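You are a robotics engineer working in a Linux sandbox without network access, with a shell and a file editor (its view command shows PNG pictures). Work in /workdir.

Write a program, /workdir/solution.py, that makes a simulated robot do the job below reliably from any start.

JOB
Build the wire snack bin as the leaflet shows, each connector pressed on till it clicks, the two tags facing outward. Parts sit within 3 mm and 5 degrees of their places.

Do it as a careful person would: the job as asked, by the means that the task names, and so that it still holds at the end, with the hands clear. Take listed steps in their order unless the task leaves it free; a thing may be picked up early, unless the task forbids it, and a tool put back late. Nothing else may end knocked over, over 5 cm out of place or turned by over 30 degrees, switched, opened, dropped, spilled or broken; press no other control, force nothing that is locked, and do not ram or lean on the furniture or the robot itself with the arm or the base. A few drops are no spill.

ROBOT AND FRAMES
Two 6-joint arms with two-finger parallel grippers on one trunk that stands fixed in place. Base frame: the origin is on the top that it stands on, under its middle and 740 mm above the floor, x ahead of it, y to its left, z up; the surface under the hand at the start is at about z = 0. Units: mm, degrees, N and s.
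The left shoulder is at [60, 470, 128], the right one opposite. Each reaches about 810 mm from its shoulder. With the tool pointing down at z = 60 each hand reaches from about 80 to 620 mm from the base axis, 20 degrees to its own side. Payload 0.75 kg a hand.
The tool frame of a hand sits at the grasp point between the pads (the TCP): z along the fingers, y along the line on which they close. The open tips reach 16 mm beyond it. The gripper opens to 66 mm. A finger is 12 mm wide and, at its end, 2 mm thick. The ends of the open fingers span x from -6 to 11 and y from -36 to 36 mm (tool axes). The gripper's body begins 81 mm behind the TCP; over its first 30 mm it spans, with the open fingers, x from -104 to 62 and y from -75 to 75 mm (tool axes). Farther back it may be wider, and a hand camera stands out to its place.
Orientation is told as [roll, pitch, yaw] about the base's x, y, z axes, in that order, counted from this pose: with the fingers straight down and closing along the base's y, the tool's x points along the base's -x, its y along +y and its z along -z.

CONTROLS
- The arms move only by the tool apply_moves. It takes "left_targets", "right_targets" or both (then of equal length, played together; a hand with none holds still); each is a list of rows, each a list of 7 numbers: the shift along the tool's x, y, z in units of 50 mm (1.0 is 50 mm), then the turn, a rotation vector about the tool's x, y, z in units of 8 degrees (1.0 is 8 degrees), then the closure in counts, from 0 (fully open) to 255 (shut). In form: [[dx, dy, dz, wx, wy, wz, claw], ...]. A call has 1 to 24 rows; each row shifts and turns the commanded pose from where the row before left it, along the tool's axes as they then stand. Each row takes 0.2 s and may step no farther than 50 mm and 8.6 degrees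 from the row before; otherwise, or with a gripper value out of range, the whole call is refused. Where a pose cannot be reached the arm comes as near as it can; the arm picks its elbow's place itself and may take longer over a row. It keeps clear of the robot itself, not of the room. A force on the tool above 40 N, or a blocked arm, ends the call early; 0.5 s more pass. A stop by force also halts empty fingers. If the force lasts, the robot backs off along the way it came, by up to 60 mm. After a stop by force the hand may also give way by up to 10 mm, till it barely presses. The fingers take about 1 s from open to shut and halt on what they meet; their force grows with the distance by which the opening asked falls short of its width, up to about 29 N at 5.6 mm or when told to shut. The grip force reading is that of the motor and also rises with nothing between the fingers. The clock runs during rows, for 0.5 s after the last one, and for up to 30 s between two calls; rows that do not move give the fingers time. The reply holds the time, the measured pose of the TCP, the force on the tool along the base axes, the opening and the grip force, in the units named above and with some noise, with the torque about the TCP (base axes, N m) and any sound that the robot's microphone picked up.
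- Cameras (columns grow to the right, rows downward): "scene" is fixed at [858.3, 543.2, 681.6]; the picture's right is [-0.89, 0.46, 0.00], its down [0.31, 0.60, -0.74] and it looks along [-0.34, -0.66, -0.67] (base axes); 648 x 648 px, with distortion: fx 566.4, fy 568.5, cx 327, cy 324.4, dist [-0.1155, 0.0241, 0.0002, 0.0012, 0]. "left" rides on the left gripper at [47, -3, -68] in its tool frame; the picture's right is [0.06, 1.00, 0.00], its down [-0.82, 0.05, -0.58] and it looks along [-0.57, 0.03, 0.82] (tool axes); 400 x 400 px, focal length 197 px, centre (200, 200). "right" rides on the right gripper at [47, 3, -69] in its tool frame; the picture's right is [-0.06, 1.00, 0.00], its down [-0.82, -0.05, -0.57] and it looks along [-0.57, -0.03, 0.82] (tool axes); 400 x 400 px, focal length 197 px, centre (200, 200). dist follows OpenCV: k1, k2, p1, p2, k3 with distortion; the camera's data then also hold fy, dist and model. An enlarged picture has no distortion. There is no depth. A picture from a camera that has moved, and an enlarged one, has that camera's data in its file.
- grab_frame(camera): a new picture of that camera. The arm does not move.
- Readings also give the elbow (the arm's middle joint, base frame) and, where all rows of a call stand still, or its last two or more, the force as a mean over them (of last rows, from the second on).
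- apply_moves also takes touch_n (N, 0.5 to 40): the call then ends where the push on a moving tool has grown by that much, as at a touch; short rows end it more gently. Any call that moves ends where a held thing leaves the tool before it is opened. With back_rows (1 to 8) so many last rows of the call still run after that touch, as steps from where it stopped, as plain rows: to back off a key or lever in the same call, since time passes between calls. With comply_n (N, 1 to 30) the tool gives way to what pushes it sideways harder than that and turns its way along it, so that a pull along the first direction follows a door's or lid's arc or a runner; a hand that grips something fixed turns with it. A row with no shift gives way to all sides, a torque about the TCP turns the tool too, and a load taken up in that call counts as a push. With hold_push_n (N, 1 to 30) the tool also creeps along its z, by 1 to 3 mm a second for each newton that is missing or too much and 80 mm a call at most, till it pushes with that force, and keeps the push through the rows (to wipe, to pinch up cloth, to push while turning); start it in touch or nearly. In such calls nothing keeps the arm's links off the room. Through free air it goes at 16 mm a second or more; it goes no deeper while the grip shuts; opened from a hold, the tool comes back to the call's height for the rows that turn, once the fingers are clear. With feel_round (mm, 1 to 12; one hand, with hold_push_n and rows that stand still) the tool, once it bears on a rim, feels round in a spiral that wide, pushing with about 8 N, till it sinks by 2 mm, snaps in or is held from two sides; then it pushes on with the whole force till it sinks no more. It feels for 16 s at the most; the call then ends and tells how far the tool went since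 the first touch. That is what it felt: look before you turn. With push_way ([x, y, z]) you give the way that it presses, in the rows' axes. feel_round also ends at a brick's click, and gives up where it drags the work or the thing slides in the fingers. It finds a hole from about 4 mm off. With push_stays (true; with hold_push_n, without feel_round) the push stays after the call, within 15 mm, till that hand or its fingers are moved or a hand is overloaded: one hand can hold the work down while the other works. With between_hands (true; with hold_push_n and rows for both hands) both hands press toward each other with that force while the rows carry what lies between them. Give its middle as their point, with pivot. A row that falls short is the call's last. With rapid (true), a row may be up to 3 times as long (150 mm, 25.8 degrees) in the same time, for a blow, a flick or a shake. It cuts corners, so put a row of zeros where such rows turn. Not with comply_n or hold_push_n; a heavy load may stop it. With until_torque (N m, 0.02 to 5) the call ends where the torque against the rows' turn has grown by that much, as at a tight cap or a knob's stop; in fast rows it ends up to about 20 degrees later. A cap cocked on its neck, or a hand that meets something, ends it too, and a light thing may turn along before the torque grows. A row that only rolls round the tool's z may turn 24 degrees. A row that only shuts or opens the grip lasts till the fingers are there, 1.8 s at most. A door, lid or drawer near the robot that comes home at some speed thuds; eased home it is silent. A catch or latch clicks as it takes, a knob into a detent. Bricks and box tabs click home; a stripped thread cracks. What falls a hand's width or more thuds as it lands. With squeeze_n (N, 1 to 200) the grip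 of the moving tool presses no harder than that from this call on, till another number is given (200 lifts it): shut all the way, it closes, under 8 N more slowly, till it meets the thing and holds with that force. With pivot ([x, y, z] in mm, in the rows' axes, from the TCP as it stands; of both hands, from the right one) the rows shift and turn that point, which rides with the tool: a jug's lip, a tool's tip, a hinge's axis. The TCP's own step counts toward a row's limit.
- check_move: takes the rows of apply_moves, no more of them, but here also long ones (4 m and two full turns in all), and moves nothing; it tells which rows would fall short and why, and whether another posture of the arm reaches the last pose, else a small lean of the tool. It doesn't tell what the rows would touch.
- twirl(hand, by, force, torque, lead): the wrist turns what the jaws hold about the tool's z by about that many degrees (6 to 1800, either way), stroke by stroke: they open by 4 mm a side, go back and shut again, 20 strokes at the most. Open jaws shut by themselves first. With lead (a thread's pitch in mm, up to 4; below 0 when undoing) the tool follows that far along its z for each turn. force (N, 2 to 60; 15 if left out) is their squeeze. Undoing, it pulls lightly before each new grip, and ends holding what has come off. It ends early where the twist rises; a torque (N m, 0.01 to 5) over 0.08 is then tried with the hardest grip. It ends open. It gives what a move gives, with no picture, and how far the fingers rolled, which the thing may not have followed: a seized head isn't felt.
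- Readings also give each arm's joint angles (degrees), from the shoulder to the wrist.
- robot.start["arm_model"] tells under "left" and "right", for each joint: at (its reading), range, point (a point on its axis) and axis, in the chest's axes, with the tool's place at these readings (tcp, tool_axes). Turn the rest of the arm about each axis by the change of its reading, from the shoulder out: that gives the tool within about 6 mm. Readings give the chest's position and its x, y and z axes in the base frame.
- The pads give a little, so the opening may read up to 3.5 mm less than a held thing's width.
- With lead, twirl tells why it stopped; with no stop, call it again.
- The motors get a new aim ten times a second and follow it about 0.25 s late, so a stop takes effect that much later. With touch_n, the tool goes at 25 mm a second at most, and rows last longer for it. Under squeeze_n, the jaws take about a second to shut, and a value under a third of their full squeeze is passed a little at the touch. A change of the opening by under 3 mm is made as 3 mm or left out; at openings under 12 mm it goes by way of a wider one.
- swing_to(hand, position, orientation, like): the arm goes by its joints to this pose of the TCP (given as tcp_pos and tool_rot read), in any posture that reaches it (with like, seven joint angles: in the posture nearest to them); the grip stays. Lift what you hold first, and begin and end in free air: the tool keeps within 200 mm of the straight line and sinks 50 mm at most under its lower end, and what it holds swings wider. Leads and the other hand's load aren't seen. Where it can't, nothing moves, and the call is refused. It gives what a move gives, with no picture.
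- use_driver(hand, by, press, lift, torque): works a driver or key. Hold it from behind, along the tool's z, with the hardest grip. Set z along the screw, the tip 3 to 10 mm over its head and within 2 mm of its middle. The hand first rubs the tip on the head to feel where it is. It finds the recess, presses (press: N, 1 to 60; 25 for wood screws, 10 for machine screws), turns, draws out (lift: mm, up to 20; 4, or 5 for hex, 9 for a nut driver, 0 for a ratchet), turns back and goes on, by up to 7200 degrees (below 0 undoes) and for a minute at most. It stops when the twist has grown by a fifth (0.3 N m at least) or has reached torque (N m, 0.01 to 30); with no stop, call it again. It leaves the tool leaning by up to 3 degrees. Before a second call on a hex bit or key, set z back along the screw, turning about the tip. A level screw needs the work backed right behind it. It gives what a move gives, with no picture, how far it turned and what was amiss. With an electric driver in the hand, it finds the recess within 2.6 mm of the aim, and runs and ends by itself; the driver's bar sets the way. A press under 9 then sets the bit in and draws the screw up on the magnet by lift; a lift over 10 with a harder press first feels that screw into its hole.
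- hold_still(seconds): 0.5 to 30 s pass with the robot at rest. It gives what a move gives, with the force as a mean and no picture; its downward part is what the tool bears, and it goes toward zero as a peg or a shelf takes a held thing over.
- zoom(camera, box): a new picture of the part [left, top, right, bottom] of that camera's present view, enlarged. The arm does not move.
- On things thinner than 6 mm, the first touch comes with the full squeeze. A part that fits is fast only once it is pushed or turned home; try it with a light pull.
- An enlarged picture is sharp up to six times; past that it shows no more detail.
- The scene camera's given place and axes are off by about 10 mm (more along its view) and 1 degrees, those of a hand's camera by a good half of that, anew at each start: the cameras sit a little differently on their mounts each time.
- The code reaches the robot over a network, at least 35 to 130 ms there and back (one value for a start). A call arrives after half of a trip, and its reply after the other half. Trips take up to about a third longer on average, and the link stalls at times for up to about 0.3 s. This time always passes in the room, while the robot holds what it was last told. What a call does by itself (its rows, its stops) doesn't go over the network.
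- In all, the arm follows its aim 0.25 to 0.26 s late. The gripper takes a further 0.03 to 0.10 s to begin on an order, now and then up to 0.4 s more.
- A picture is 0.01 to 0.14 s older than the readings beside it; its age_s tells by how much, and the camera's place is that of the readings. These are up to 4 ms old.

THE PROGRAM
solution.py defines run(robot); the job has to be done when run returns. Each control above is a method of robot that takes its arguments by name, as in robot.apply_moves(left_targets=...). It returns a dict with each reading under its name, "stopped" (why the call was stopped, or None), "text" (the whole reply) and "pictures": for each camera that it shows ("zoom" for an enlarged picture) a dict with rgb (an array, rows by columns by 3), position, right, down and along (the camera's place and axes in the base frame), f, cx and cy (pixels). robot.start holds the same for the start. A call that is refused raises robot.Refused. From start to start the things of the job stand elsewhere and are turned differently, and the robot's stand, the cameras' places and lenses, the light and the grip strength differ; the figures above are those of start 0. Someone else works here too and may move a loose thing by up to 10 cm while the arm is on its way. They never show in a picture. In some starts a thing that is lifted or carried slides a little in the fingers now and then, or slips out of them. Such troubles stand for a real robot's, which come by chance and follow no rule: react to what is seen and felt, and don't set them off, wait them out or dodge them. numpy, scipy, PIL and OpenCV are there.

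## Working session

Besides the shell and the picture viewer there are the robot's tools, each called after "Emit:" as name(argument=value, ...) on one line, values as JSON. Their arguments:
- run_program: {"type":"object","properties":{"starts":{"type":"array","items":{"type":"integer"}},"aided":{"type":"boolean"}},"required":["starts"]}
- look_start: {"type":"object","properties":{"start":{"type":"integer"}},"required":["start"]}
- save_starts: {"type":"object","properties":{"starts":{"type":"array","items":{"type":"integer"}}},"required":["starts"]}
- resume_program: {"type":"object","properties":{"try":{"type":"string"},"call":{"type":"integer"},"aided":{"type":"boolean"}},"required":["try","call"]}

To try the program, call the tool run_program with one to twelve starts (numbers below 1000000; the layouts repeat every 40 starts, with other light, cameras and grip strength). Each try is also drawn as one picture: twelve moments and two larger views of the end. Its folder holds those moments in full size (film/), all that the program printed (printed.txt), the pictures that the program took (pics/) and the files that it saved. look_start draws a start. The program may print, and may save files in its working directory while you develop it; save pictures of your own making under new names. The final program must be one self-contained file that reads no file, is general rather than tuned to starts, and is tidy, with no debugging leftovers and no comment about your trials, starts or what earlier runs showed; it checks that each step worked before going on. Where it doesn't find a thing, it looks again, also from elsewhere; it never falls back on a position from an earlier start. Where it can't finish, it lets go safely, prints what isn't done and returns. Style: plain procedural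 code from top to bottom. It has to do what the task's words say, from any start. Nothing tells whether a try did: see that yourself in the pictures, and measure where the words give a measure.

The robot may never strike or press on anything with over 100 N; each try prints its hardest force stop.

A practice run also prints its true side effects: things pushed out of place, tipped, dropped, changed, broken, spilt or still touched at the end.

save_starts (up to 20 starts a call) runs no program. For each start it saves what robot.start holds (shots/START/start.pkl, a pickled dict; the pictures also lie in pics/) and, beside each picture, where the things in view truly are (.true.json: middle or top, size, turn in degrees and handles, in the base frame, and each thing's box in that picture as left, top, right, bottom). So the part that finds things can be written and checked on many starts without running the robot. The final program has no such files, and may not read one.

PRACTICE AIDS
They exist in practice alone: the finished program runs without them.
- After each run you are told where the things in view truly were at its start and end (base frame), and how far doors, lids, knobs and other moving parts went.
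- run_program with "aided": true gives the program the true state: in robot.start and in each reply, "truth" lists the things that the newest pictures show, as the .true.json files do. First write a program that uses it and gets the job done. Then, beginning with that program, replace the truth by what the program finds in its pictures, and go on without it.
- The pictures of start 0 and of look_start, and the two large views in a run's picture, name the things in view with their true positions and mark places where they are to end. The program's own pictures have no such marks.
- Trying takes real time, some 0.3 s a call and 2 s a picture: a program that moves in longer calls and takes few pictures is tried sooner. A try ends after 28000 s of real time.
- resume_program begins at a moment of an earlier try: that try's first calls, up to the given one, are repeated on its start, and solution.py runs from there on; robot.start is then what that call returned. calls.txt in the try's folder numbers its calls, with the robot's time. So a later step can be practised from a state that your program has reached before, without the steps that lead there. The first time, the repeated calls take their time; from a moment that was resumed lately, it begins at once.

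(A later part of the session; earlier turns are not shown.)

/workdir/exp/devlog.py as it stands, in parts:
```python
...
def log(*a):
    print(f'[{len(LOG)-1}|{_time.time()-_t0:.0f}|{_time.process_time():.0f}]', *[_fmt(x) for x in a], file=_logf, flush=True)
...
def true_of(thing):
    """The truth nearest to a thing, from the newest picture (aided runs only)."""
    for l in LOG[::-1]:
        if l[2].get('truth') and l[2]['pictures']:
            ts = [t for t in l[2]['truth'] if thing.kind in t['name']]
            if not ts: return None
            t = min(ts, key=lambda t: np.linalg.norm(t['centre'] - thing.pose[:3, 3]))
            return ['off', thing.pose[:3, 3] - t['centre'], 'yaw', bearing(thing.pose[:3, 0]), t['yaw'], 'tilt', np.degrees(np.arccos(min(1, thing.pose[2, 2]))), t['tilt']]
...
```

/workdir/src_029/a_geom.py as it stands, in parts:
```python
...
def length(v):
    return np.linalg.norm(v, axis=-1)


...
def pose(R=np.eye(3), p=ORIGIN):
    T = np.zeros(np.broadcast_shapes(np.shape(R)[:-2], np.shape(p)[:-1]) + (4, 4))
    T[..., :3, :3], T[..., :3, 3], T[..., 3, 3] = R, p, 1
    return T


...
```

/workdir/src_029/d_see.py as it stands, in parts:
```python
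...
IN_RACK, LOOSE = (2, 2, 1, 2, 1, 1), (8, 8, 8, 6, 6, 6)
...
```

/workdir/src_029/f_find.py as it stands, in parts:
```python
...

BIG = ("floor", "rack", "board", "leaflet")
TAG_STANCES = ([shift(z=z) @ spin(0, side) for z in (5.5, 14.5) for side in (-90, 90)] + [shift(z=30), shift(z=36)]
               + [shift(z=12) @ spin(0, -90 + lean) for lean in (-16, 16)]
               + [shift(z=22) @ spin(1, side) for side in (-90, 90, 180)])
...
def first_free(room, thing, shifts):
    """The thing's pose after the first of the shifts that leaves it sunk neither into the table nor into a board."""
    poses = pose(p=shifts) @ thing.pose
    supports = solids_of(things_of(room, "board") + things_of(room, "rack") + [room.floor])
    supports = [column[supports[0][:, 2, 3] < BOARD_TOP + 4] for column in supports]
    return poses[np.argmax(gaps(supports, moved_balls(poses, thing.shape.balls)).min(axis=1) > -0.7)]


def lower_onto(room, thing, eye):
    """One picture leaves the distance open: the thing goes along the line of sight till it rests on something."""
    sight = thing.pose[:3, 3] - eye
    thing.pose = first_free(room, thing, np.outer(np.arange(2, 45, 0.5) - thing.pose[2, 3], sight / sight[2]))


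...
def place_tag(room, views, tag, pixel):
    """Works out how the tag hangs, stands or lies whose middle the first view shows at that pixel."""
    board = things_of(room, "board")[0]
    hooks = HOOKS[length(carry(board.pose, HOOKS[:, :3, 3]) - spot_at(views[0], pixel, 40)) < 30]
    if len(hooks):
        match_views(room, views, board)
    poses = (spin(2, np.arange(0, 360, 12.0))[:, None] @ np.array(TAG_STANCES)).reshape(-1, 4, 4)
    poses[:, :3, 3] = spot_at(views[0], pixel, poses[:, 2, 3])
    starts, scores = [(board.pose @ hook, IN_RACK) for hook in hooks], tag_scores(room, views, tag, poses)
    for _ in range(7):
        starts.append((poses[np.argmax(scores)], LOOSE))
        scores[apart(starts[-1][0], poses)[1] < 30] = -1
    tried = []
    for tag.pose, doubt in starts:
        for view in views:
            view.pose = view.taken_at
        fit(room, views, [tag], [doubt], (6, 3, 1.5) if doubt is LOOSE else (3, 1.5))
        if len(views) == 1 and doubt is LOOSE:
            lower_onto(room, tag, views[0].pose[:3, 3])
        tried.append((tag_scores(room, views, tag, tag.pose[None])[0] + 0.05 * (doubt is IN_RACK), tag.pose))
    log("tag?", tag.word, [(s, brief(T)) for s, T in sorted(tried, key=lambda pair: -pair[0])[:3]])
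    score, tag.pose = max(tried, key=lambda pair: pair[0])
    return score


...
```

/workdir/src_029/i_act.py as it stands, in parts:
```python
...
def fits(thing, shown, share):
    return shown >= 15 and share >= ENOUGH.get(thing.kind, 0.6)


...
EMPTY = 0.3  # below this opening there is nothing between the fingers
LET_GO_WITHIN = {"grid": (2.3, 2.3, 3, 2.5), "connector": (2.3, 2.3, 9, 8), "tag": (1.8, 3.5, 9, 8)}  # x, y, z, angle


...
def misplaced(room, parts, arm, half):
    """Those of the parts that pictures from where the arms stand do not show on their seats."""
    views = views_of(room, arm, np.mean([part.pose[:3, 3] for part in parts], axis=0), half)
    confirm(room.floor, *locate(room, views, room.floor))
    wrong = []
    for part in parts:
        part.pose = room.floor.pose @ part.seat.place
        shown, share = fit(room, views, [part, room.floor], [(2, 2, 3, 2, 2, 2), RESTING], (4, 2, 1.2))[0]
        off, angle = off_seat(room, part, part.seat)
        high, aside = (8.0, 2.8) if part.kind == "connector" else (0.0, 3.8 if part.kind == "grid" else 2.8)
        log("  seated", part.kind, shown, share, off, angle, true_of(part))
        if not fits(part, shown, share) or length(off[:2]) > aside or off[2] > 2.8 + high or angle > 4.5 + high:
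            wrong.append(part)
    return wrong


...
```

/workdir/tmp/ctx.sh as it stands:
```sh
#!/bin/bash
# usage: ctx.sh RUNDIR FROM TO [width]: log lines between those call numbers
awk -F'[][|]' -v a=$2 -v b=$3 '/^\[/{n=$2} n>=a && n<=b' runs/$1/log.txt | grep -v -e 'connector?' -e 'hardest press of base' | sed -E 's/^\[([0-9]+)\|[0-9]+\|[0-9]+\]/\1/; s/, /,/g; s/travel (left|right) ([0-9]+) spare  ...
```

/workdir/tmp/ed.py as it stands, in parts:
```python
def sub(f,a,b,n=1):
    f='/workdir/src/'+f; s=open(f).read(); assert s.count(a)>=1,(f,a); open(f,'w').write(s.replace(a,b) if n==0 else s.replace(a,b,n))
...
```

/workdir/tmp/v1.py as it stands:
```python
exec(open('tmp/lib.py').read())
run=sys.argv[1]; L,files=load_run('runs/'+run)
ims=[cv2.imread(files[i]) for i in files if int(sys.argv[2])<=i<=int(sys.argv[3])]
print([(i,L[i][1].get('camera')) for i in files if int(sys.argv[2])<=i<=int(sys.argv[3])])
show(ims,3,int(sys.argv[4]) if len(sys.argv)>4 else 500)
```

```bash
cd /workdir && tmp/ctx.sh 029_start40 985 1060 170; echo; tmp/ctx.sh 029_start47 925 1000 170
```

```text
985   vantage 159 1.95 1.65
985 travel right 1 38.0 [572.7,-160.6,265.8,-129.7,18.2,-40.4]
989   seen floor 556 0.95 [511.2,-87.7,-1.2,-0.1,-0.1,-100.4] ['off',[7.2,5.3,-11.2],'yaw',-100.4,-101.0,'tilt',0.14,0]
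989   trials 1 [[57.5,173,0.83]] grip change [-0.9,1.0,0.9,0.0,-0.3,0.8] [[0.0,-0.1,-0.0],[2.0,0.5,0.2],[-0.8,0.6,-2.1]]
989   seen connector 173 0.83 [591.0,57.1,163.5,-0.4,-0.5,-10.0] ['off',[6.0,7.1,-1.5],'yaw',-10.04,-101.0,'tilt',0.66,1]
994   seen floor 519 0.95 [510.6,-87.2,-1.3,-0.2,-0.1,-100.4] ['off',[6.6,5.8,-11.3],'yaw',-100.43,-101.0,'tilt',0.18,0]
994   trials 1 [[55.5,165,0.84]] grip change [-0.1,-0.1,-0.0,-0.2,-0.1,-0.3] [[0.0,-0.1,0.0],[1.7,-0.3,-0.1],[-0.8,0.7,-0.6]]
994   seen connector 165 0.84 [595.8,24.7,136.5,0.0,-0.0,-10.9] ['off',[5.8,7.7,-1.5],'yaw',-10.9,-102.0,'tilt',0.05,0]
1002   twist 0 -0.13
1005   seen floor 454 0.96 [511.1,-87.5,-0.9,-0.1,-0.1,-100.3] ['off',[7.1,5.5,-10.9],'yaw',-100.34,-101.0,'tilt',0.1,0]
1005   trials 1 [[52.5,149,0.85]] grip change [0.1,-0.1,-0.1,-0.2,-0.2,-0.1] [[0.0,-0.1,0.0],[2.5,-0.5,-0.8],[-1.0,0.7,-0.9]]
1005   seen connector 149 0.85 [595.4,25.0,119.5,-0.1,0.0,-10.5] ['off',[6.4,7.0,-0.5],'yaw',-10.45,-101.0,'tilt',0.15,1]
1005   lowered [-0.2,0.5,4.4] 0.17
1012   seen floor 605 0.97 [511.2,-87.1,-1.1,-0.0,-0.0,-100.3] ['off',[7.2,5.9,-11.1],'yaw',-100.33,-101.0,'tilt',0.04,0]
1012   seated connector 204 0.93 [0.1,0.1,0.9] 1.04 ['off',[6.2,6.7,-1.4],'yaw',-100.8,-101.0,'tilt',0.91,0]
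1012 travel right 2 38.0 [350.0,-500.0,290.0,-180.0,40.0,-112.0]
1014 travel left 1 4.04 [582.7,25.5,173.9,-179.9,48.0,139.7]
1018   seen floor 744 0.93 [510.9,-87.5,-1.2,-0.0,-0.1,-100.4] ['off',[6.9,5.5,-11.2],'yaw',-100.39,-101.0,'tilt',0.1,0]
1018   seated connector 197 0.86 [-0.0,0.1,1.0] 2.32 ['off',[6.2,6.2,-1.5],'yaw',-98.3,-101.0,'tilt',0.92,0]
1024   push 10 [-1.5,1.1,9.7] [-0.6,-0.7,-3.1]
1025   push 14 [-1.5,0.6,15.3] [2.0,0.9,-2.6]
1026   push 17 [1.0,-1.5,18.1] [3.3,2.3,-2.6]
1027   push 20 [0.4,-1.3,20.3] [5.9,5.7,-2.1]
1029 SETBACK the connector does not click
1029 CHECKPOINT setback
1029 travel left 1 14.23 [350.0,500.0,290.0,180.0,40.0,112.0]
1033 search floor scene [[651,0.93,[511.7,-87.5,-0.0,-100.4]],[215,0.56,[534.6,36.0,0.2,-100.4]],[239,0.59,[489.7,-83.6,-0.1,-100.4]]]
1034 search board scene [[23,0.48,[530.4,217.1,1.2,-0.0]],[3,0.17,[417.7,120.5,0.2,11.5]],[3,0.17,[411.5,149.0,0.1,12.3]]]
1037   seen floor 2030 0.9 [513.1,-88.3,2.7,-0.0,-0.4,-100.4] ['off',[9.1,4.7,-7.3],'yaw',-100.38,-101.0,'tilt',0.38,0]
1037   seated grid 372 0.95 [-0.2,-0.3,-0.6] 0.25 ['off',[7.4,5.3,1.9],'yaw',-10.18,169.0,'tilt',0.44,180]
1037   seated connector 198 0.85 [-0.4,-0.1,0.9] 2.53 ['off',[8.3,6.4,2.3],'yaw',-98.37,-101.0,'tilt',1.45,0]
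1038   there? connector 83 0.95 [684.4,125.3,8.7,0.2,-1.1,-31.7]
1040 travel left 1 11.98 [586.4,28.0,176.7,-179.5,54.3,120.0]
1044   seen floor 806 0.95 [510.8,-87.2,-0.7,-0.2,-0.1,-100.4] ['off',[6.8,5.8,-10.7],'yaw',-100.37,-101.0,'tilt',0.21,0]
1044   seated connector 187 0.81 [-0.6,-0.0,0.9] 1.73 ['off',[6.1,7.5,-1.4],'yaw',-101.55,-101.0,'tilt',1.05,0]
1055   push 10 [-1.5,0.9,9.3] [-0.2,0.0,-3.4]
1056   push 14 [-0.8,0.4,16.3] [1.9,1.8,-2.6]
1057   push 17 [-1.0,-0.5,15.9] [2.9,2.5,-2.4]
1058   TEXT apply_moves ['heard: snap']
1058   push 20 [1.9,-1.6,20.9] [5.7,6.0,-1.6]
1060 CHECKPOINT connector
1060   vantage 152 2.3 1.98
1060 travel left 2 12.84 [621.3,266.5,113.8,-122.8,-7.6,-174.0]

925   push 14 [0.8,-1.1,11.6] [-0.1,0.1,-0.7]
926   push 17 [-0.1,-0.3,15.3] [0.3,-0.0,-0.4]
927   TEXT apply_moves ['heard: snap']
927   push 20 [0.8,-1.0,21.7] [0.5,-0.0,0.4]
929 CHECKPOINT connector
929   vantage 106 2.03 2.03
929 travel left 1 1.28 [344.8,392.5,132.8,-120.4,-26.5,178.1]
933    flips [[43.8,156,0.96],[-14.0,190,0.64],[-63.22,185,0.36],[-83.55,189,0.25],[44.8,156,0.97],[-12.7,191,0.65]]
933   inspected connector True [354.9,237.1,16.8,-0.1,-0.3,-45.8] ['off',[2.9,0.1,-2.2],'yaw',-45.82,134.0,'tilt',0.34,0]
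933 plan connector cost 2.54 of 5 [[354.9,237.1,16.8,-0.1,-0.3,-45.8],['left',291,[-3.3,3.3,11.8,180.0,28.0,135.0]],[580.1,151.0,122.6,-0.0,0.1,18.2]]
933 STEP pick connector left
933 travel left 2 1.74 [355.1,263.2,68.3,179.8,28.3,89.1]
937   seen connector 157 0.96 [355.1,237.2,18.3,0.1,-0.2,-45.5] ['off',[3.1,0.2,-0.7],'yaw',-45.51,134.0,'tilt',0.25,0]
943   shut 39.0 for 34.8 [-0.2,0.1,0.2]
943 SETBACK the fingers do not have the connector as they should
943 CHECKPOINT setback
948 travel left 1 3.0 [350.0,500.0,290.0,180.0,40.0,112.0]
952 search floor scene [[848,0.96,[481.5,50.7,0.6,-161.8]],[131,0.39,[483.8,35.7,-1.4,-161.4]],[361,0.67,[503.2,57.0,0.8,-161.8]]]
953 search board scene [[52,0.8,[470.0,310.8,-0.3,-0.7]],[0,0.1,[535.4,182.6,-0.0,26.3]],[13,0.43,[469.3,222.4,-0.4,0.3]]]
954   there? connector 60 0.97 [351.9,238.4,17.8,-0.1,0.1,-45.7]
956   vantage 114 1.95 1.95
956 travel left 1 15.18 [323.6,354.7,91.7,-114.8,-29.0,-169.5]
959    flips [[42.1,137,0.99],[-42.3,189,0.49],[-57.32,148,0.32],[-59.01,123,0.21],[41.4,138,0.98],[-21.2,176,0.6]]
959   inspected connector True [353.3,236.6,16.8,-0.3,-0.3,-45.4] ['off',[3.3,-0.4,-2.2],'yaw',-45.44,134.0,'tilt',0.41,0]
959 plan connector cost 2.86 of 5 [[353.3,236.6,17.3,-0.3,-0.3,-45.4],['left',121,[3.3,-3.3,11.8,180.0,28.0,-45.0]],[580.5,149.0,122.9,0.0,0.1,-161.8]]
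959 STEP pick connector left
959 travel left 2 2.81 [353.1,211.1,68.5,-180.0,27.6,-90.4]
963   seen connector 137 0.89 [352.8,237.8,18.6,0.7,0.6,-46.1] ['off',[2.8,0.8,-0.4],'yaw',-46.09,134.0,'tilt',0.95,0]
969   shut 38.9 for 34.8 [-0.3,-0.8,0.9]
969 SETBACK the fingers do not have the connector as they should
969 CHECKPOINT setback
974 travel left 1 1.35 [350.0,500.0,290.0,180.0,40.0,112.0]
979 search floor scene [[862,0.96,[481.5,50.7,0.6,-161.8]],[370,0.66,[503.2,57.0,0.8,-161.8]],[123,0.39,[483.6,35.8,-1.4,-161.4]]]
980 search board scene [[40,0.73,[468.6,310.1,-0.2,-0.8]],[13,0.43,[467.6,222.1,-0.4,0.2]],[0,0.07,[501.9,175.4,-0.0,40.4]]]
981   there? connector 62 0.97 [350.2,238.5,18.0,-0.2,0.2,-46.0]
983   vantage 127 2.2 2.2
983 travel left 1 9.37 [352.1,381.8,99.6,-111.7,-35.9,177.6]
986    flips [[41.0,140,0.97],[-19.6,178,0.61],[-46.18,142,0.38],[-57.99,144,0.29],[40.3,141,0.96],[-17.6,178,0.62]]
986   inspected connector True [351.8,237.3,17.2,-0.1,-0.2,-46.3] ['off',[2.8,0.3,-1.8],'yaw',-46.33,133.0,'tilt',0.24,0]
986 plan connector cost 3.06 of 5 [[351.8,237.3,17.2,-0.1,-0.2,-46.3],['left',104,[2.6,-3.9,11.8,180.0,28.0,-57.0]],[580.5,149.1,122.8,0.0,0.1,-161.8]]
986 STEP pick connector left
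986 travel left 2 4.32 [345.8,212.4,68.9,-179.9,27.8,-103.3]
991   seen connector 125 0.86 [351.3,238.0,18.6,-0.9,0.2,-46.7] ['off',[2.3,1.0,-0.4],'yaw',-46.7,133.0,'tilt',0.88,0]
997   shut 34.9 for 34.8 [-0.1,-0.7,1.7]
1000 plan connector cost 1.52 of 4 [['left',104,[2.2,-3.3,10.1,180.0,28.0,-57.0]],[580.5,149.1,122.8,0.0,0.1,-161.8]]
1000 STEP fit connector left
1000 travel left 2 2.88 [577.4,151.5,189.0,179.9,28.1,141.1]
```

```bash
cd /workdir && tmp/ctx.sh 029_start54 850 890 170; echo; tmp/ctx.sh 029_start54 998 1008 170;  echo; tmp/ctx.sh 029_start57 920 930 170; echo; tmp/ctx.sh 029_start59 705 714 170; echo;  tmp/ctx.sh 029_start59 1105 1116 170; echo; tmp/ctx.sh 029_start46 450 500 170
```

```text
852   twist 0 13.18
858   twist 3 7.98
864   twist -3 4.26
871   twist -6 4.8
874   twist 6 2.75
878   seen floor 654 0.56 [536.2,-129.2,-0.2,0.5,-0.3,-34.6] ['off',[5.2,5.8,-10.2],'yaw',-34.64,-37.0,'tilt',0.53,0]
878 SETBACK the floor is not where it should be
878 CHECKPOINT setback
880 travel right 2 38.0 [350.0,-500.0,290.0,-180.0,40.0,-112.0]
882 travel left 2 8.93 [350.0,500.0,290.0,180.0,40.0,112.0]
885 search floor scene [[610,0.99,[536.4,-131.2,0.3,-36.7]],[271,0.65,[523.1,-149.0,0.3,-36.6]],[277,0.82,[435.6,-56.1,-0.3,-36.8]]]
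886 search board scene [[36,0.59,[526.5,215.3,1.5,-1.1]],[11,0.32,[551.0,219.6,-0.4,-0.8]],[6,0.24,[603.1,215.2,0.7,-0.5]]]
889   seen floor 1683 0.94 [537.1,-133.7,0.4,-0.0,0.1,-36.5] ['off',[6.1,1.3,-9.6],'yaw',-36.54,-37.0,'tilt',0.07,0]
889   seated grid 167 0.9 [0.1,0.5,-1.1] 0.46 ['off',[6.0,1.6,-0.7],'yaw',-36.96,-127.0,'tilt',0.14,90]
889   seated grid 119 0.96 [0.3,-0.3,-0.8] 0.27 ['off',[5.2,0.5,-0.2],'yaw',-36.78,75.0,'tilt',0.11,90]
889   seated grid 292 0.96 [-0.2,0.3,-1.0] 0.22 ['off',[4.7,0.1,-0.3],'yaw',53.43,-36.0,'tilt',0.16,90]
890   there? connector 75 0.95 [544.6,202.1,17.5,0.7,-1.1,-4.7]

999   vantage 87 2.35 2.15
999 travel left 1 15.66 [423.3,197.1,117.4,-137.2,-12.9,152.2]
1002    flips [[36.39,175,0.89],[-20.48,218,0.62],[-39.19,157,0.44],[-70.28,168,0.29],[14.55,162,0.77],[-38.25,209,0.53]]
1002   inspected connector True [401.3,113.3,13.5,14.1,-7.3,23.4] ['off',[3.3,2.3,-1.5],'yaw',23.4,115.0,'tilt',15.85,17]
1002 plan connector cost 3.56 of 5 [[401.3,113.3,14.0,14.1,-7.3,23.4],['left',209,[5.4,5.4,9.4,180.0,50.0,45.0]],[398.4,-106.8,121.9,0.0,-0.0,53.0]]
1002 STEP pick connector left
1002 travel left 2 3.0 [415.5,140.7,61.3,-174.4,34.7,73.1]
1006   seen connector 211 0.13 [402.5,110.6,11.8,15.9,-7.9,23.4] ['off',[-22.5,87.6,1.8],'yaw',23.44,121.0,'tilt',17.68,0]
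1006 SETBACK the connector is not where it should be
1006 CHECKPOINT setback
1006 travel left 2 3.0 [350.0,500.0,290.0,180.0,40.0,112.0]

922   vantage 168 2.32 2.21
922 travel left 1 6.44 [528.9,443.5,81.2,-111.3,-18.7,179.8]
925    flips [[41.4,148,0.96],[-22.4,162,0.58],[-61.24,191,0.37],[-72.11,181,0.31],[41.4,148,0.96],[-23.4,162,0.57]]
925   inspected connector True [555.5,321.1,16.2,-0.4,-0.1,-39.8] ['off',[0.5,1.1,-2.8],'yaw',-39.8,140.0,'tilt',0.42,0]
925 plan connector cost 2.26 of 5 [[555.5,321.1,22.7,-0.4,-0.1,-39.8],['left',291,[-3.3,3.3,11.8,180.0,28.0,135.0]],[417.9,73.1,121.2,0.0,0.0,-33.7]]
925 STEP pick connector left
925 travel left 2 6.02 [553.3,347.1,67.6,-179.8,28.4,95.3]
929   seen connector 188 0.14 [559.5,317.5,17.8,0.5,0.3,-35.8] ['off',[-21.5,-80.5,-1.2],'yaw',-35.84,139.0,'tilt',0.56,0]
929 SETBACK the connector is not where it should be
929 CHECKPOINT setback
929 travel left 1 8.51 [350.0,500.0,290.0,180.0,40.0,112.0]

705   TEXT apply_moves ['heard: snap']
705   push 14 [0.2,0.3,15.2] [-0.1,0.2,0.0]
707 CHECKPOINT connector
707 travel right 1 10.86 [350.0,-500.0,290.0,-180.0,40.0,-112.0]
710   vantage 194 2.33 1.93
710 travel left 1 36.64 [484.7,450.6,94.9,-134.1,16.6,141.9]
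713    flips [[-104.61,178,0.1],[-142.3,219,0.06],[-65.83,122,0.14],[-89.4,141,0.09],[-102.94,177,0.1],[-144.29,219,0.05]]
713   inspected connector False [466.7,345.6,34.9,-22.8,-21.5,162.8] ['off',[38.7,11.6,15.9],'yaw',162.84,-83.0,'tilt',30.91,0]
713 FORGET connector [466.7,345.6,34.9,-22.8,-21.5,162.8]
713 SETBACK the connector is not where it should be
713 CHECKPOINT setback
713 travel left 1 37.23 [350.0,500.0,290.0,180.0,40.0,112.0]

1105   push 17 [1.2,1.3,11.7] [-0.3,1.6,-1.9]
1106   push 20 [3.0,3.3,16.3] [-0.4,1.8,-1.5]
1107   TEXT apply_moves ['heard: snap']
1107   push 23 [2.2,2.7,20.7] [-0.7,1.4,-0.5]
1109 CHECKPOINT connector
1109 travel right 1 13.21 [350.0,-500.0,290.0,-180.0,40.0,-112.0]
1112   vantage 224 2.52 2.49
1112 travel left 1 38.0 [656.6,251.2,124.7,161.7,-30.6,3.9]
1115    flips [[-55.59,158,0.35],[-69.83,155,0.25],[-58.46,130,0.25],[-59.73,116,0.18],[-71.44,142,0.18],[-90.55,168,0.18]]
1115   inspected connector False [677.2,218.9,17.6,89.8,28.2,-90.2] ['off',[71.2,-125.1,1.6],'yaw',-90.15,25.0,'tilt',89.81,22]
1115 FORGET connector [677.2,218.9,17.6,89.8,28.2,-90.2]
1115 SETBACK the connector is not where it should be
1115 CHECKPOINT setback
1115 travel left 1 38.0 [350.0,500.0,290.0,180.0,40.0,112.0]

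458   shut 1.3 for 1.8 [-0.2,-0.4,0.5]
461 plan grid cost 1.14 of 8 [['right',24,[-12.5,-0.0,48.7,180.0,15.0,180.0]],[342.9,32.0,64.0,0.1,-0.4,100.7]]
461 STEP fit grid right
461 travel right 3 3.0 [311.4,19.3,156.6,179.9,15.4,-79.4]
462   vantage 63 6.32 6.32
462 travel left 1 38.0 [457.4,179.9,247.7,134.8,12.5,-10.3]
466   seen floor 807 0.99 [417.4,-17.3,0.8,-0.0,0.2,-79.3] ['off',[2.4,-1.3,-9.2],'yaw',-79.3,100.0,'tilt',0.19,0]
466   trials 2 [[69.0,270,0.98],[-116.8,284,0.29]] grip change [-13.8,-0.4,-10.9,-0.3,17.6,-0.3] [[0.0,-0.1,0.0],[2.0,-0.0,-1.0],[0.8,0.7,-1.5]]
466   seen grid 270 0.98 [310.9,16.6,97.0,-0.4,17.5,100.5] ['off',[1.9,-2.4,0.0],'yaw',100.53,100.0,'tilt',17.47,18]
466 SETBACK the grid has turned in the fingers
466 CHECKPOINT setback
466 travel left 1 38.0 [350.0,500.0,290.0,180.0,40.0,112.0]
468 travel right 2 3.0 [350.0,-500.0,290.0,-180.0,40.0,-112.0]
471 search floor scene [[699,0.97,[416.3,-18.2,0.6,-79.5]],[240,0.58,[420.4,-40.1,0.6,-79.6]],[242,0.61,[412.4,3.9,0.8,-79.6]]]
472 search board scene [[12,0.35,[472.6,302.6,1.8,4.0]],[5,0.22,[468.5,354.8,0.6,4.0]],[0,0.08,[545.9,188.1,0.4,-1.0]]]
475   seen floor 1956 0.96 [416.7,-19.3,-2.1,0.0,0.2,-79.4] ['off',[1.7,-3.3,-12.1],'yaw',-79.45,100.0,'tilt',0.21,0]
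475   seated grid 169 0.96 [-0.3,-0.0,-0.3] 0.37 ['off',[2.6,-3.2,-3.1],'yaw',-79.36,100.0,'tilt',0.15,0]
475   seated grid 164 0.9 [0.6,-0.1,-0.5] 0.16 ['off',[1.7,-4.2,-2.9],'yaw',-79.4,100.0,'tilt',0.07,180]
475   seated grid 361 0.98 [-0.1,-0.0,-0.6] 0.16 ['off',[2.6,-3.2,-3.7],'yaw',10.68,10.0,'tilt',0.18,0]
475   seated grid 190 0.83 [-0.0,0.1,-0.7] 0.37 ['off',[1.8,-3.4,-3.3],'yaw',10.75,10.0,'tilt',0.12,0]
475   seated grid 255 0.97 [0.2,-0.3,-0.8] 0.36 ['off',[1.6,-3.7,-3.0],'yaw',10.62,-177.0,'tilt',0.17,90]
475   seated grid 256 0.98 [-0.1,-0.1,-0.7] 0.17 ['off',[2.6,-4.2,-3.5],'yaw',-79.62,100.0,'tilt',0.17,0]
476   there? connector 48 1.0 [499.0,345.9,15.9,-2.6,1.5,-40.3]
477   there? connector 48 0.98 [429.9,341.4,18.8,0.8,4.0,-44.6]
478   there? connector 48 0.96 [423.7,230.7,17.9,3.2,1.2,-17.4]
479   there? connector 61 0.93 [502.1,220.0,20.1,0.8,0.0,-20.9]
480   there? connector 53 0.98 [589.1,356.6,17.4,2.3,-3.0,-177.2]
483   there? connector 83 0.76 [615.2,229.0,14.5,26.9,-0.6,88.6]
483 plan grid cost 1.39 of 8 [['right',22,[-16.8,0.0,57.2,179.7,32.6,-179.9]],[343.9,30.6,60.6,-0.0,-0.2,100.5]]
483 STEP fit grid right
483 travel right 2 9.69 [312.9,13.8,161.7,179.7,32.8,-79.3]
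484   vantage 101 6.62 6.56
484 travel left 1 15.26 [438.2,163.5,174.2,101.3,-46.0,-37.0]
489   seen floor 768 0.99 [417.8,-17.2,0.4,0.0,0.3,-79.3] ['off',[2.8,-1.2,-9.6],'yaw',-79.26,100.0,'tilt',0.28,0]
489   trials 1 [[76.0,310,0.95]] grip change [-0.3,-0.1,0.1,-0.0,0.0,-0.5] [[0.0,-0.1,0.0],[1.2,-2.5,-1.3],[0.7,-0.3,-1.6]]
489   seen grid 310 0.95 [306.9,29.1,104.6,-0.3,-0.1,100.1] ['off',[1.9,-2.9,0.6],'yaw',100.13,100.0,'tilt',0.27,0]
494   seen floor 929 0.98 [417.4,-17.6,0.6,0.0,0.2,-79.4] ['off',[2.4,-1.6,-9.4],'yaw',-79.36,100.0,'tilt',0.22,0]
494   trials 1 [[84.6,302,0.98]] grip change [0.2,-0.1,0.1,-0.0,-0.1,0.0] [[-0.0,-0.1,0.0],[1.6,-3.7,-0.9],[0.6,-0.6,-1.4]]
494   seen grid 302 0.98 [345.0,32.6,87.2,-0.3,-0.5,101.0] ['off',[2.0,-3.4,0.2],'yaw',100.95,101.0,'tilt',0.6,0]
```

```bash
cd /workdir && tmp/ctx.sh 029_start54 815 852 190; echo; tmp/ctx.sh 029_start54 890 965 150 | grep -v -e travel -e 'there?'; python3 tmp/v1.py 029_start54 843 878 500 >/dev/null
```

```text
816   seen connector 208 0.79 [478.0,265.4,17.8,0.1,-1.0,42.3] ['off',[5.0,7.4,-1.2],'yaw',42.27,132.0,'tilt',1.06,0]
826   shut 34.8 for 34.8 [0.2,2.3,-1.0]
829 plan connector cost 4.15 of 209 [['left',292,[-4.6,4.6,11.7,180.0,40.0,135.0]],[468.1,-9.5,122.6,0.3,0.2,-32.8],['right',39,[-5.4,-5.4,9.4,-180.0,50.0,-135.0]],[678.3,-144.9,121.8,0.3,0.
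829 STEP fit connector left
829 travel left 1 3.0 [466.7,-3.4,190.4,179.9,39.6,102.1]
830   vantage 100 2.43 2.3
830 travel right 1 38.0 [496.2,-175.8,283.5,-132.7,17.0,-25.2]
834   seen floor 730 0.92 [539.0,-128.3,-0.3,0.2,0.2,-33.0] ['off',[5.0,3.7,-10.3],'yaw',-33.03,-33.0,'tilt',0.27,0]
834   trials 1 [[92.0,232,0.9]] grip change [-2.5,2.7,1.2,0.8,1.7,0.1] [[-0.0,-0.1,-0.0],[-1.2,1.9,-0.2],[-0.7,0.4,-1.0]]
834   seen connector 232 0.9 [467.4,-5.3,178.7,1.3,2.1,-32.6] ['off',[4.4,4.7,-0.3],'yaw',-32.57,57.0,'tilt',2.44,1]
845   seen floor 713 0.95 [539.0,-128.2,-0.1,0.2,0.2,-32.9] ['off',[5.0,3.8,-10.1],'yaw',-32.95,-33.0,'tilt',0.32,0]
845   trials 1 [[88.5,223,0.9]] grip change [0.1,-0.1,-0.2,-0.1,-0.6,-0.1] [[0.0,-0.0,0.0],[-1.1,0.6,0.4],[-0.8,0.6,0.6]]
845   seen connector 223 0.9 [468.1,-9.1,138.3,0.0,-0.5,-33.3] ['off',[4.1,3.9,-0.7],'yaw',-33.26,56.0,'tilt',0.54,1]
852   twist 0 13.18

894 plan connector cost 5.42 of 212 [['left',292,[-2.1,2.4,10.7,179.5,41.2,128.7]],[474.0,-9.1,122.7,0.0,0.1,-36.5],['right',39,[-5.4,-5.4,9.4,-180.0,
894 STEP fit connector left
895   vantage 121 2.45 2.24
899   seen floor 615 0.9 [535.8,-130.8,-0.1,-0.1,0.2,-36.9] ['off',[4.8,4.2,-10.1],'yaw',-36.89,-37.0,'tilt',0.18,0]
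899   trials 1 [[93.5,233,0.9]] grip change [0.0,0.0,0.0,0.3,0.3,-6.1] [[0.0,-0.0,-0.0],[0.3,0.8,0.7],[0.2,0.2,-1.0]]
899   seen connector 233 0.9 [471.6,23.0,160.1,0.7,0.5,-43.0] ['off',[4.6,4.0,0.1],'yaw',-43.05,46.0,'tilt',0.83,0]
904   seen floor 705 0.95 [535.6,-131.0,-0.2,-0.1,0.2,-36.8] ['off',[4.6,4.0,-10.2],'yaw',-36.85,-37.0,'tilt',0.18,0]
904   trials 1 [[84.0,222,0.88]] grip change [0.3,-0.2,-0.2,-0.1,-0.6,0.0] [[0.0,-0.0,-0.0],[-0.7,1.0,1.1],[0.6,-0.5,-0.5]]
904   seen connector 222 0.88 [474.8,-6.2,139.2,-0.3,-0.6,-36.8] ['off',[3.8,3.8,-0.8],'yaw',-36.84,52.0,'tilt',0.62,1]
913   twist 0 -2.28
916   seen floor 686 0.94 [536.1,-130.4,0.1,0.1,0.0,-36.7] ['off',[5.1,4.6,-9.9],'yaw',-36.68,-37.0,'tilt',0.12,0]
916   trials 1 [[76.0,192,0.9]] grip change [0.2,-0.4,0.1,0.2,1.0,-1.3] [[-0.1,0.1,0.0],[-0.8,4.5,3.0],[0.1,0.1,2.2]]
916   seen connector 192 0.9 [473.4,-5.4,119.1,0.3,1.3,-37.8] ['off',[4.4,3.6,-0.9],'yaw',-37.81,51.0,'tilt',1.3,1]
916   lowered [0.1,0.5,2.4] 1.66
923   seen floor 941 0.92 [536.3,-130.6,-0.2,0.1,0.1,-36.7] ['off',[5.3,4.4,-10.2],'yaw',-36.74,-37.0,'tilt',0.14,0]
923   seated connector 227 0.91 [-0.2,0.3,0.1] 0.89 ['off',[4.6,3.3,-0.8],'yaw',-35.92,54.0,'tilt',0.5,0]
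925 plan connector cost 4.08 of 5 [[473.6,-5.7,116.2,0.5,0.1,-35.9],['right',39,[-5.4,-5.4,9.4,-180.0,50.0,-135.0]],[674.0,-155.5,121.5,0.1,0.1,-36.7]
925 STEP pick connector right
933   seen connector 234 0.86 [474.4,-6.9,116.8,0.3,-0.6,-36.1] ['off',[5.4,2.1,-0.2],'yaw',-36.09,54.0,'tilt',0.71,0]
941   shut 34.8 for 34.8 [-1.9,-0.8,-1.8]
944 plan connector cost 1.69 of 4 [['right',39,[-4.0,-4.0,11.2,-180.0,50.0,-135.0]],[674.0,-155.5,121.5,0.1,0.1,-36.7]]
944 STEP fit connector right
945   vantage 11 1.61 1.6
949   seen floor 232 0.98 [535.6,-132.0,-0.3,0.2,0.0,-36.7] ['off',[4.6,2.0,-10.3],'yaw',-36.69,-37.0,'tilt',0.2,0]
949   trials 1 [[70.5,169,0.92]] grip change [-0.8,-0.8,1.4,-1.0,0.3,-2.2] [[0.1,-0.0,0.0],[-3.3,2.4,0.9],[0.7,0.1,0.6]]
949   seen connector 169 0.92 [657.0,-188.9,158.1,-1.1,0.5,-39.1] ['off',[5.0,3.1,-0.9],'yaw',-39.11,50.0,'tilt',1.26,1]
955   seen floor 226 0.98 [536.1,-131.7,-0.7,0.1,0.1,-36.7] ['off',[5.1,2.3,-10.7],'yaw',-36.74,-37.0,'tilt',0.18,0]
955   trials 1 [[66.0,166,0.9]] grip change [0.1,0.2,-0.1,-0.2,-0.1,0.5] [[0.1,0.0,0.0],[-2.4,2.4,1.5],[0.1,0.0,0.6]]
955   seen connector 166 0.9 [672.8,-156.6,137.7,-0.3,-0.1,-36.3] ['off',[5.8,3.4,-1.3],'yaw',-36.26,53.0,'tilt',0.32,0]
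964   twist 0 0.22
```

View /workdir/tmp/a.png

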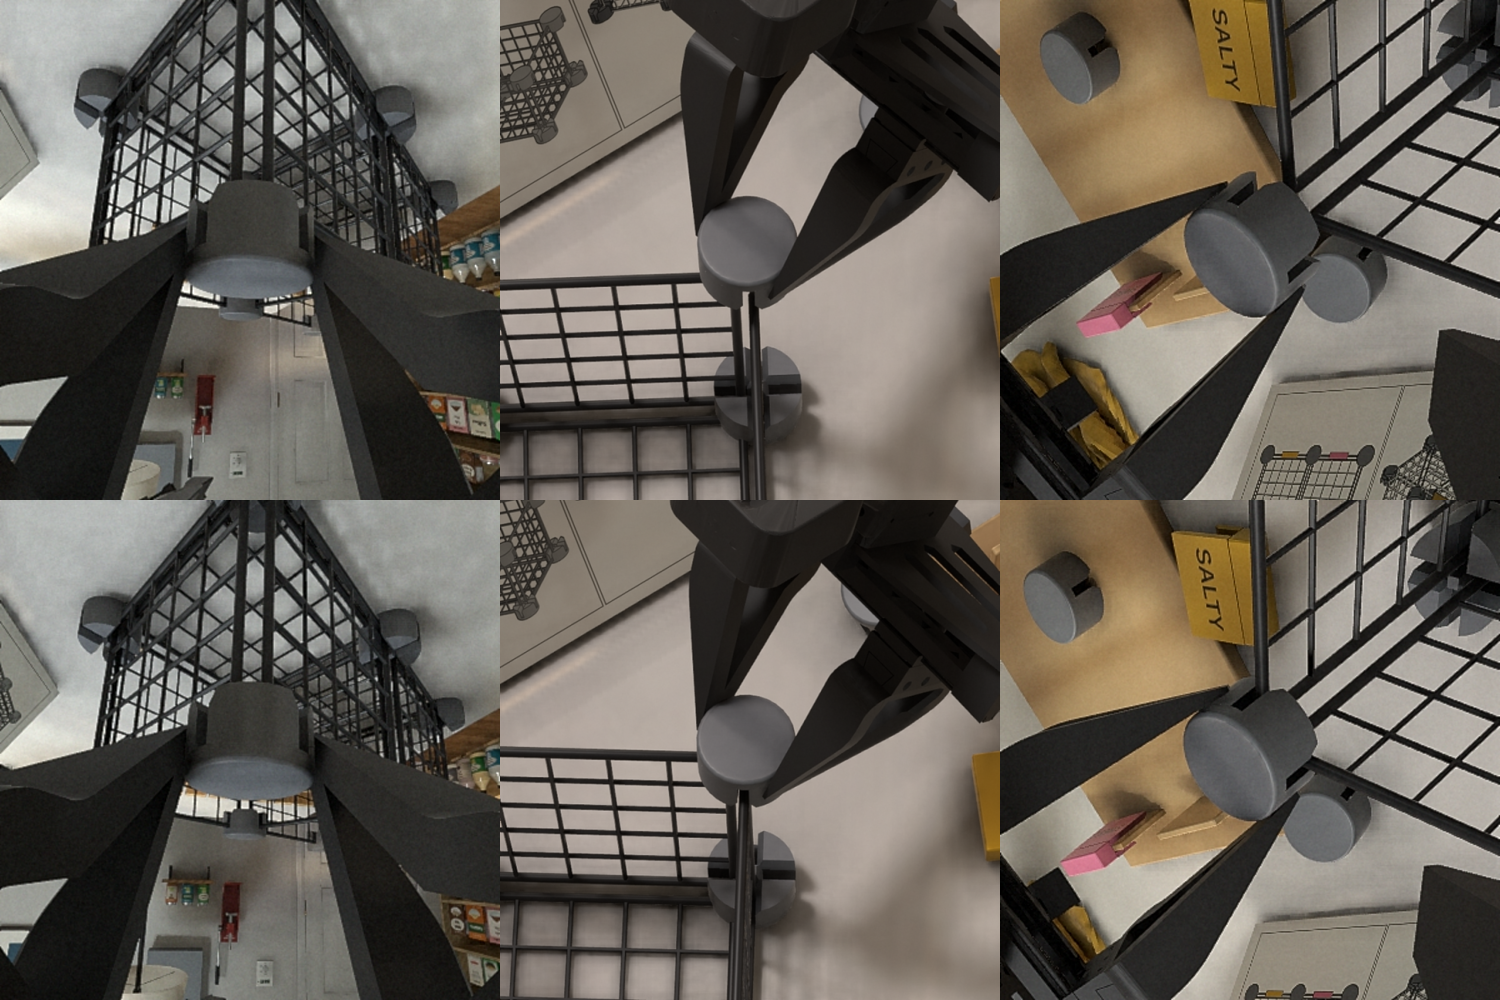

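```bash
cd /workdir && cat src/c_arm.py
```

```text
# ------------------------------------------------------------------ moving the arms
# arm.q holds the true joint angles (reading plus calibrated offset), arm.aim the angles commanded.

STIFFNESS = np.radians([130.0, 250.0, 230.0, 70.0, 70.0, 70.0])  # N m for a degree
FULL_OPENING = 66.0


class Setback(Exception):
    """A step did not work; the text says what was amiss."""


def read_pose(reply, side):
    turned = Rotation.from_euler("xyz", reply[side + "_tool_rot"], degrees=True)
    return pose(turned.as_matrix() @ TOOL_DOWN, reply[side + "_tcp_pos"])


def camera_pose(picture):
    u, _, vt = np.linalg.svd(np.array([picture["right"], picture["down"], picture["along"]], float).T)
    return pose(u @ vt, picture["position"])


def new_arm(start, side):
    tool = read_pose(start, side)
    mount = inverse(tool) @ camera_pose(start["pictures"][side])
    read = joints_for(side, tool, np.delete(start[side + "_joint angles"], 2))
    return SimpleNamespace(side=side, offset=np.zeros(6), q=read, tool=tool, aim=read, slack=np.zeros(6),
                           told_mount=mount, mount=mount, opening=FULL_OPENING, width=FULL_OPENING,
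                           force=np.zeros(3), held=None, grip=None)


def take_in(room, reply):
    """Notes a reply's readings; what a hand holds goes with it."""
    for side, arm in room.arms.items():
        like = np.delete(reply[side + "_joint angles"], 2)
        read = joints_for(side, read_pose(reply, side), like)
        if not np.abs(read - like).max() < 3:
            read = like
        arm.q = read + arm.offset
        arm.tool = forward(side, arm.q)
        arm.width = reply[side + "_gripper_width"]
        arm.force = np.array(reply.get(side + "_mean force", reply[side + "_ft_force"]))
        if arm.held is not None:
            arm.held.pose = arm.tool @ arm.grip
    room.clicks += any(sound in reply["text"].lower() for sound in ("snap", "click"))


def give(side, q):
    """How far each joint sags under the arm's weight, and how far friction lets it lag, in degrees."""
    sag = 0.0028 * np.linalg.norm((chain(side, q)[1][3] - SHOULDER[side])[:2])
    return np.array([0, sag, 0.45, 0, 0, 0]), np.array([0.15, 0.25 + 0.5 * sag, 0.27, 0.1, 0.15, 0.12])


def aim_for(arm, q, slack):
    sag, lag = give(arm.side, q)
    return q - arm.offset - sag + slack * lag


def strain(arm):
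    """The part of the command that neither sag nor friction accounts for."""
    return arm.aim - aim_for(arm, arm.q, arm.slack)


def resync(room, arm):
    """Makes the robot's commanded pose and ours the same again, where the arm now stands."""
    arm.aim, arm.slack = aim_for(arm, arm.q, 0), np.zeros(6)
    T = forward(arm.side, arm.aim)
    angles = Rotation.from_matrix(T[:3, :3] @ TOOL_DOWN).as_euler("xyz", degrees=True)
    try:
        take_in(room, room.robot.swing_to(hand=arm.side, position=T[:3, 3].tolist(), orientation=angles.tolist(),
                                          like=np.insert(arm.aim, 2, 0).tolist()))
    except room.robot.Refused:
        arm.aim = arm.q - arm.offset


def play(room, arm, aims, rest=1):
    """Sends the command through a list of joint angles, then lets `rest` rows pass."""
    claw = float(round(255 * (1 - arm.opening / FULL_OPENING)))
    rows, before, start = [], arm.q, arm.aim
    for aim in aims:
        line = forward(arm.side, np.linspace(arm.aim, aim, 13))
        far, wide = apart(line[:-1], line[1:])
        count = math.ceil(max(12 * far.max() / 40, 12 * wide.max() / 8, np.abs(aim - arm.aim).max() / 9, 0.5))
        line = forward(arm.side, np.linspace(arm.aim, aim, count + 1))
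        steps = step_of(inverse(line[:-1]) @ line[1:]) / TO_RADIANS / [50, 50, 50, 8, 8, 8]
        rows += [step + [claw] for step in steps.tolist()]
        arm.aim = aim
    rows += [[0.0] * 6 + [claw]] * rest
    for first in range(0, len(rows), 24):
        reply = room.robot.apply_moves(**{arm.side + "_targets": rows[first:first + 24]})
        take_in(room, reply)
        if reply["stopped"]:
            resync(room, arm)
            raise Setback(f"the {arm.side} arm was stopped: {reply['stopped']}")
    taken_up = (arm.aim - start) - (arm.q - before)
    arm.slack = np.clip(arm.slack + taken_up / give(arm.side, arm.q)[1], -1, 1)


def follow(room, arm, path, keep=1.0, rest=1):
    """Leads the arm through true joint angles, making up for sag and friction.
    With keep = 1 the error that is left over from the last move is made up for as well."""
    extra, slack, last, aims = keep * strain(arm), arm.slack, arm.q, []
    for q in path:
        way = q - last
        slack = slack + (np.sign(way) - slack) * np.minimum(np.abs(way) / 0.08, np.where(np.abs(way) > 1, 1, 0.75))
        aims.append(aim_for(arm, q, slack) + extra)
        last = q
    before = arm.q
    play(room, arm, aims, rest)
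    arm.slack = np.where(np.abs(arm.q - before) > 0.5, slack, arm.slack)


def line_to(arm, T):
    """Joint angles along the straight line from the tool's pose to T."""
    far, wide = apart(arm.tool, T)
    count = math.ceil(max(far / 20, wide / 6, 0.5))
    return [joints_for(arm.side, within_reach(arm.side, blend(arm.tool, T, (i + 1) / count)), arm.q) for i in range(count)]


def glide(room, arm, T, rest=1):
    path = line_to(arm, T)
    follow(room, arm, path, keep=1.0 if len(path) < 3 else 0.0, rest=rest)


def miss(arm, T, point):
    """From where the tool-frame `point` is to where it would be with the tool at T."""
    return carry(T, point) - carry(arm.tool, point)


def settle(room, arm, T, way, point=(0, 0, 0), across=0.6, along=2.0, tries=7):
    """Corrects the pose till the tool-frame `point` is within `across` mm of the line through its goal."""
    for _ in range(tries):
        off = miss(arm, T, point)
        if np.linalg.norm(np.cross(off, way)) < across and abs(off @ way) < along and apart(arm.tool, T)[1] < 0.6:
            return
        glide(room, arm, T)


def stretch(arm, since):
    """How far (base axes, mm) the command has run ahead of the tool since the strain was `since`."""
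    return jacobian(arm.side, arm.q)[:3] @ np.radians(strain(arm) - since)


def ease_to(room, arm, T, way, point=(0, 0, 0), step=3.0, near=0.7, limit=9.0):
    """Goes to T along `way` in short, corrected steps, till it is there or held up; gives the mm still to go."""
    free = strain(arm)
    for _ in range(int(miss(arm, T, point) @ way / step) + 9):
        left = miss(arm, T, point) @ way
        if left < near or np.linalg.norm(stretch(arm, free)) > limit:
            break
        glide(room, arm, shift(*(-way * max(left - step, 0))) @ T)
    return miss(arm, T, point) @ way


def relax(room, arm):
    """Takes the push off whatever the tool bears on."""
    play(room, arm, [aim_for(arm, arm.q, 0)])
    arm.slack = np.zeros(6)


def push(room, arm, T, force):
    """One step toward pushing with `force` (base axes, N), the tool turned as in T."""
    J = jacobian(arm.side, arm.q)
    lacking = force + arm.force
    lacking *= min(1.0, 5.0 / max(np.linalg.norm(lacking), 1e-6))
    twist = np.concatenate([np.zeros(3), turn_vector(T[:3, :3] @ arm.tool[:3, :3].T)])
    change = J[:3].T @ lacking / 1000 / STIFFNESS + 0.7 * np.degrees(np.linalg.solve(J, twist))
    play(room, arm, [arm.aim + change], rest=2)


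def set_fingers(room, arm, opening):
    rows = 2 + math.ceil(abs(opening - arm.width) / 13)
    arm.opening = opening
    play(room, arm, [], rest=rows)
```

```bash
cd /workdir && cat > tmp/e1.py <<'EOF'
exec(open('/workdir/tmp/ed.py').read())
sub('f_find.py','''    """One picture leaves the distance open: the thing goes along the line of sight till it rests on something."""
    sight = thing.pose[:3, 3] - eye
    thing.pose = first_free(room, thing, np.outer(np.arange(2, 45, 0.5) - thing.pose[2, 3], sight / sight[2]))
''','''    """One picture leaves the distance open: a thing that is not up on the bin goes along the line of sight till it
    rests on something."""
    sight = thing.pose[:3, 3] - eye
    if thing.pose[2, 3] < UP_ON_BIN:
        thing.pose = first_free(room, thing, np.outer(np.arange(2, 45, 0.5) - thing.pose[2, 3], sight / sight[2]))
''')
sub('f_find.py','''BIG = ("floor", "rack", "board", "leaflet")
''','''BIG = ("floor", "rack", "board", "leaflet")
UP_ON_BIN = 95.0  # a small part above this height hangs or lies on the grids
''')
sub('f_find.py','''    for _ in range(7):
        starts.append((poses''','''    if tag.pose[2, 3] > UP_ON_BIN:
        starts.append((tag.pose, LOOSE))
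    for _ in range(7):
        starts.append((poses''')
sub('i_act.py','''        high, aside = (8.0, 2.8) if part.kind == "connector" else (0.0, 3.8 if part.kind == "grid" else 2.8)
        log("  seated", part.kind, shown, share, off, angle, true_of(part))
        if not fits(part, shown, share) or length(off[:2]) > aside or off[2] > 2.8 + high or angle > 4.5 + high:
''','''        log("  seated", part.kind, shown, share, off, angle, true_of(part))
        if not fits(part, shown, share) or np.greater([length(off[:2]), off[2], angle], SEATED_WITHIN[part.kind]).any():
''')
sub('i_act.py','''LET_GO_WITHIN = {"grid": (2.3, 2.3, 3, 2.5), "connector": (2.3, 2.3, 9, 8), "tag": (1.8, 3.5, 9, 8)}  # x, y, z, angle
''','''LET_GO_WITHIN = {"grid": (2.3, 2.3, 3, 2.5), "connector": (2.3, 2.3, 9, 8), "tag": (1.4, 3.5, 9, 8)}  # x, y, z, angle
SEATED_WITHIN = {"grid": (3.8, 2.8, 4.5), "connector": (2.8, 10.8, 12.5), "tag": (2.5, 2.8, 4.5)}  # aside, above, angle
''')
EOF
python3 tmp/e1.py; grep -h -B12 "seated tag" runs/029*/log.txt | grep "lowered" | awk '{print $3,$4,$5,$6}' | tr '\n' ';'; echo; grep -c "lowered" runs/029*/log.txt | tr '\n' ' '
```

```text
[-0.0, -0.2, 6.8] 1.42;[0.3, -1.0, 1.1] 1.26;[-0.7, 0.3, 1.3] 0.6;[-0.2, -0.1, 3.6] 0.54;[0.2, 0.0, 3.0] 1.4;[0.1, 0.4, 1.9] 0.11;[-0.7, -0.7, 1.7] 0.6;[0.4, -0.5, 2.7] 0.72;[0.0, 0.1, 2.1] 0.55;[-0.3, -0.3, 1.6] 0.71;[-0.7, -0.8, -0.0] 0.81;[-1.2, -0.2, 3.8] 0.76;[0.7, -0.2, 1.1] 2.03;[0.2, 0.2, 0.4] 0.95;[-1.6, -1.2, 1.8] 0.98;[0.7, -0.1, 4.8] 0.18;[-1.0, 0.1, 1.0] 0.38;[-0.4, 0.0, 3.3] 0.6;[-0.3, 0.5, 3.6] 0.41;[0.9, 0.4, 0.9] 1.04;[-0.1, -0.2, 1.2] 0.79;[0.6, -0.8, 0.4] 0.91;[0.5, -0.1, -0.4] 1.52;[0.1, 0.2, 1.3] 0.36;
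runs/029_start40/log.txt:16 runs/029_start45/log.txt:17 runs/029_start46/log.txt:17 runs/029_start47/log.txt:15 runs/029_start48/log.txt:16 runs/029_start50/log.txt:15 runs/029_start54/log.txt:19 runs/029_start55/log.txt:15 runs/029_start56/log.txt:15 runs/029_start57/log.txt:16 runs/029_start58/log.txt:16 runs/029_start59/log.txt:16 
```

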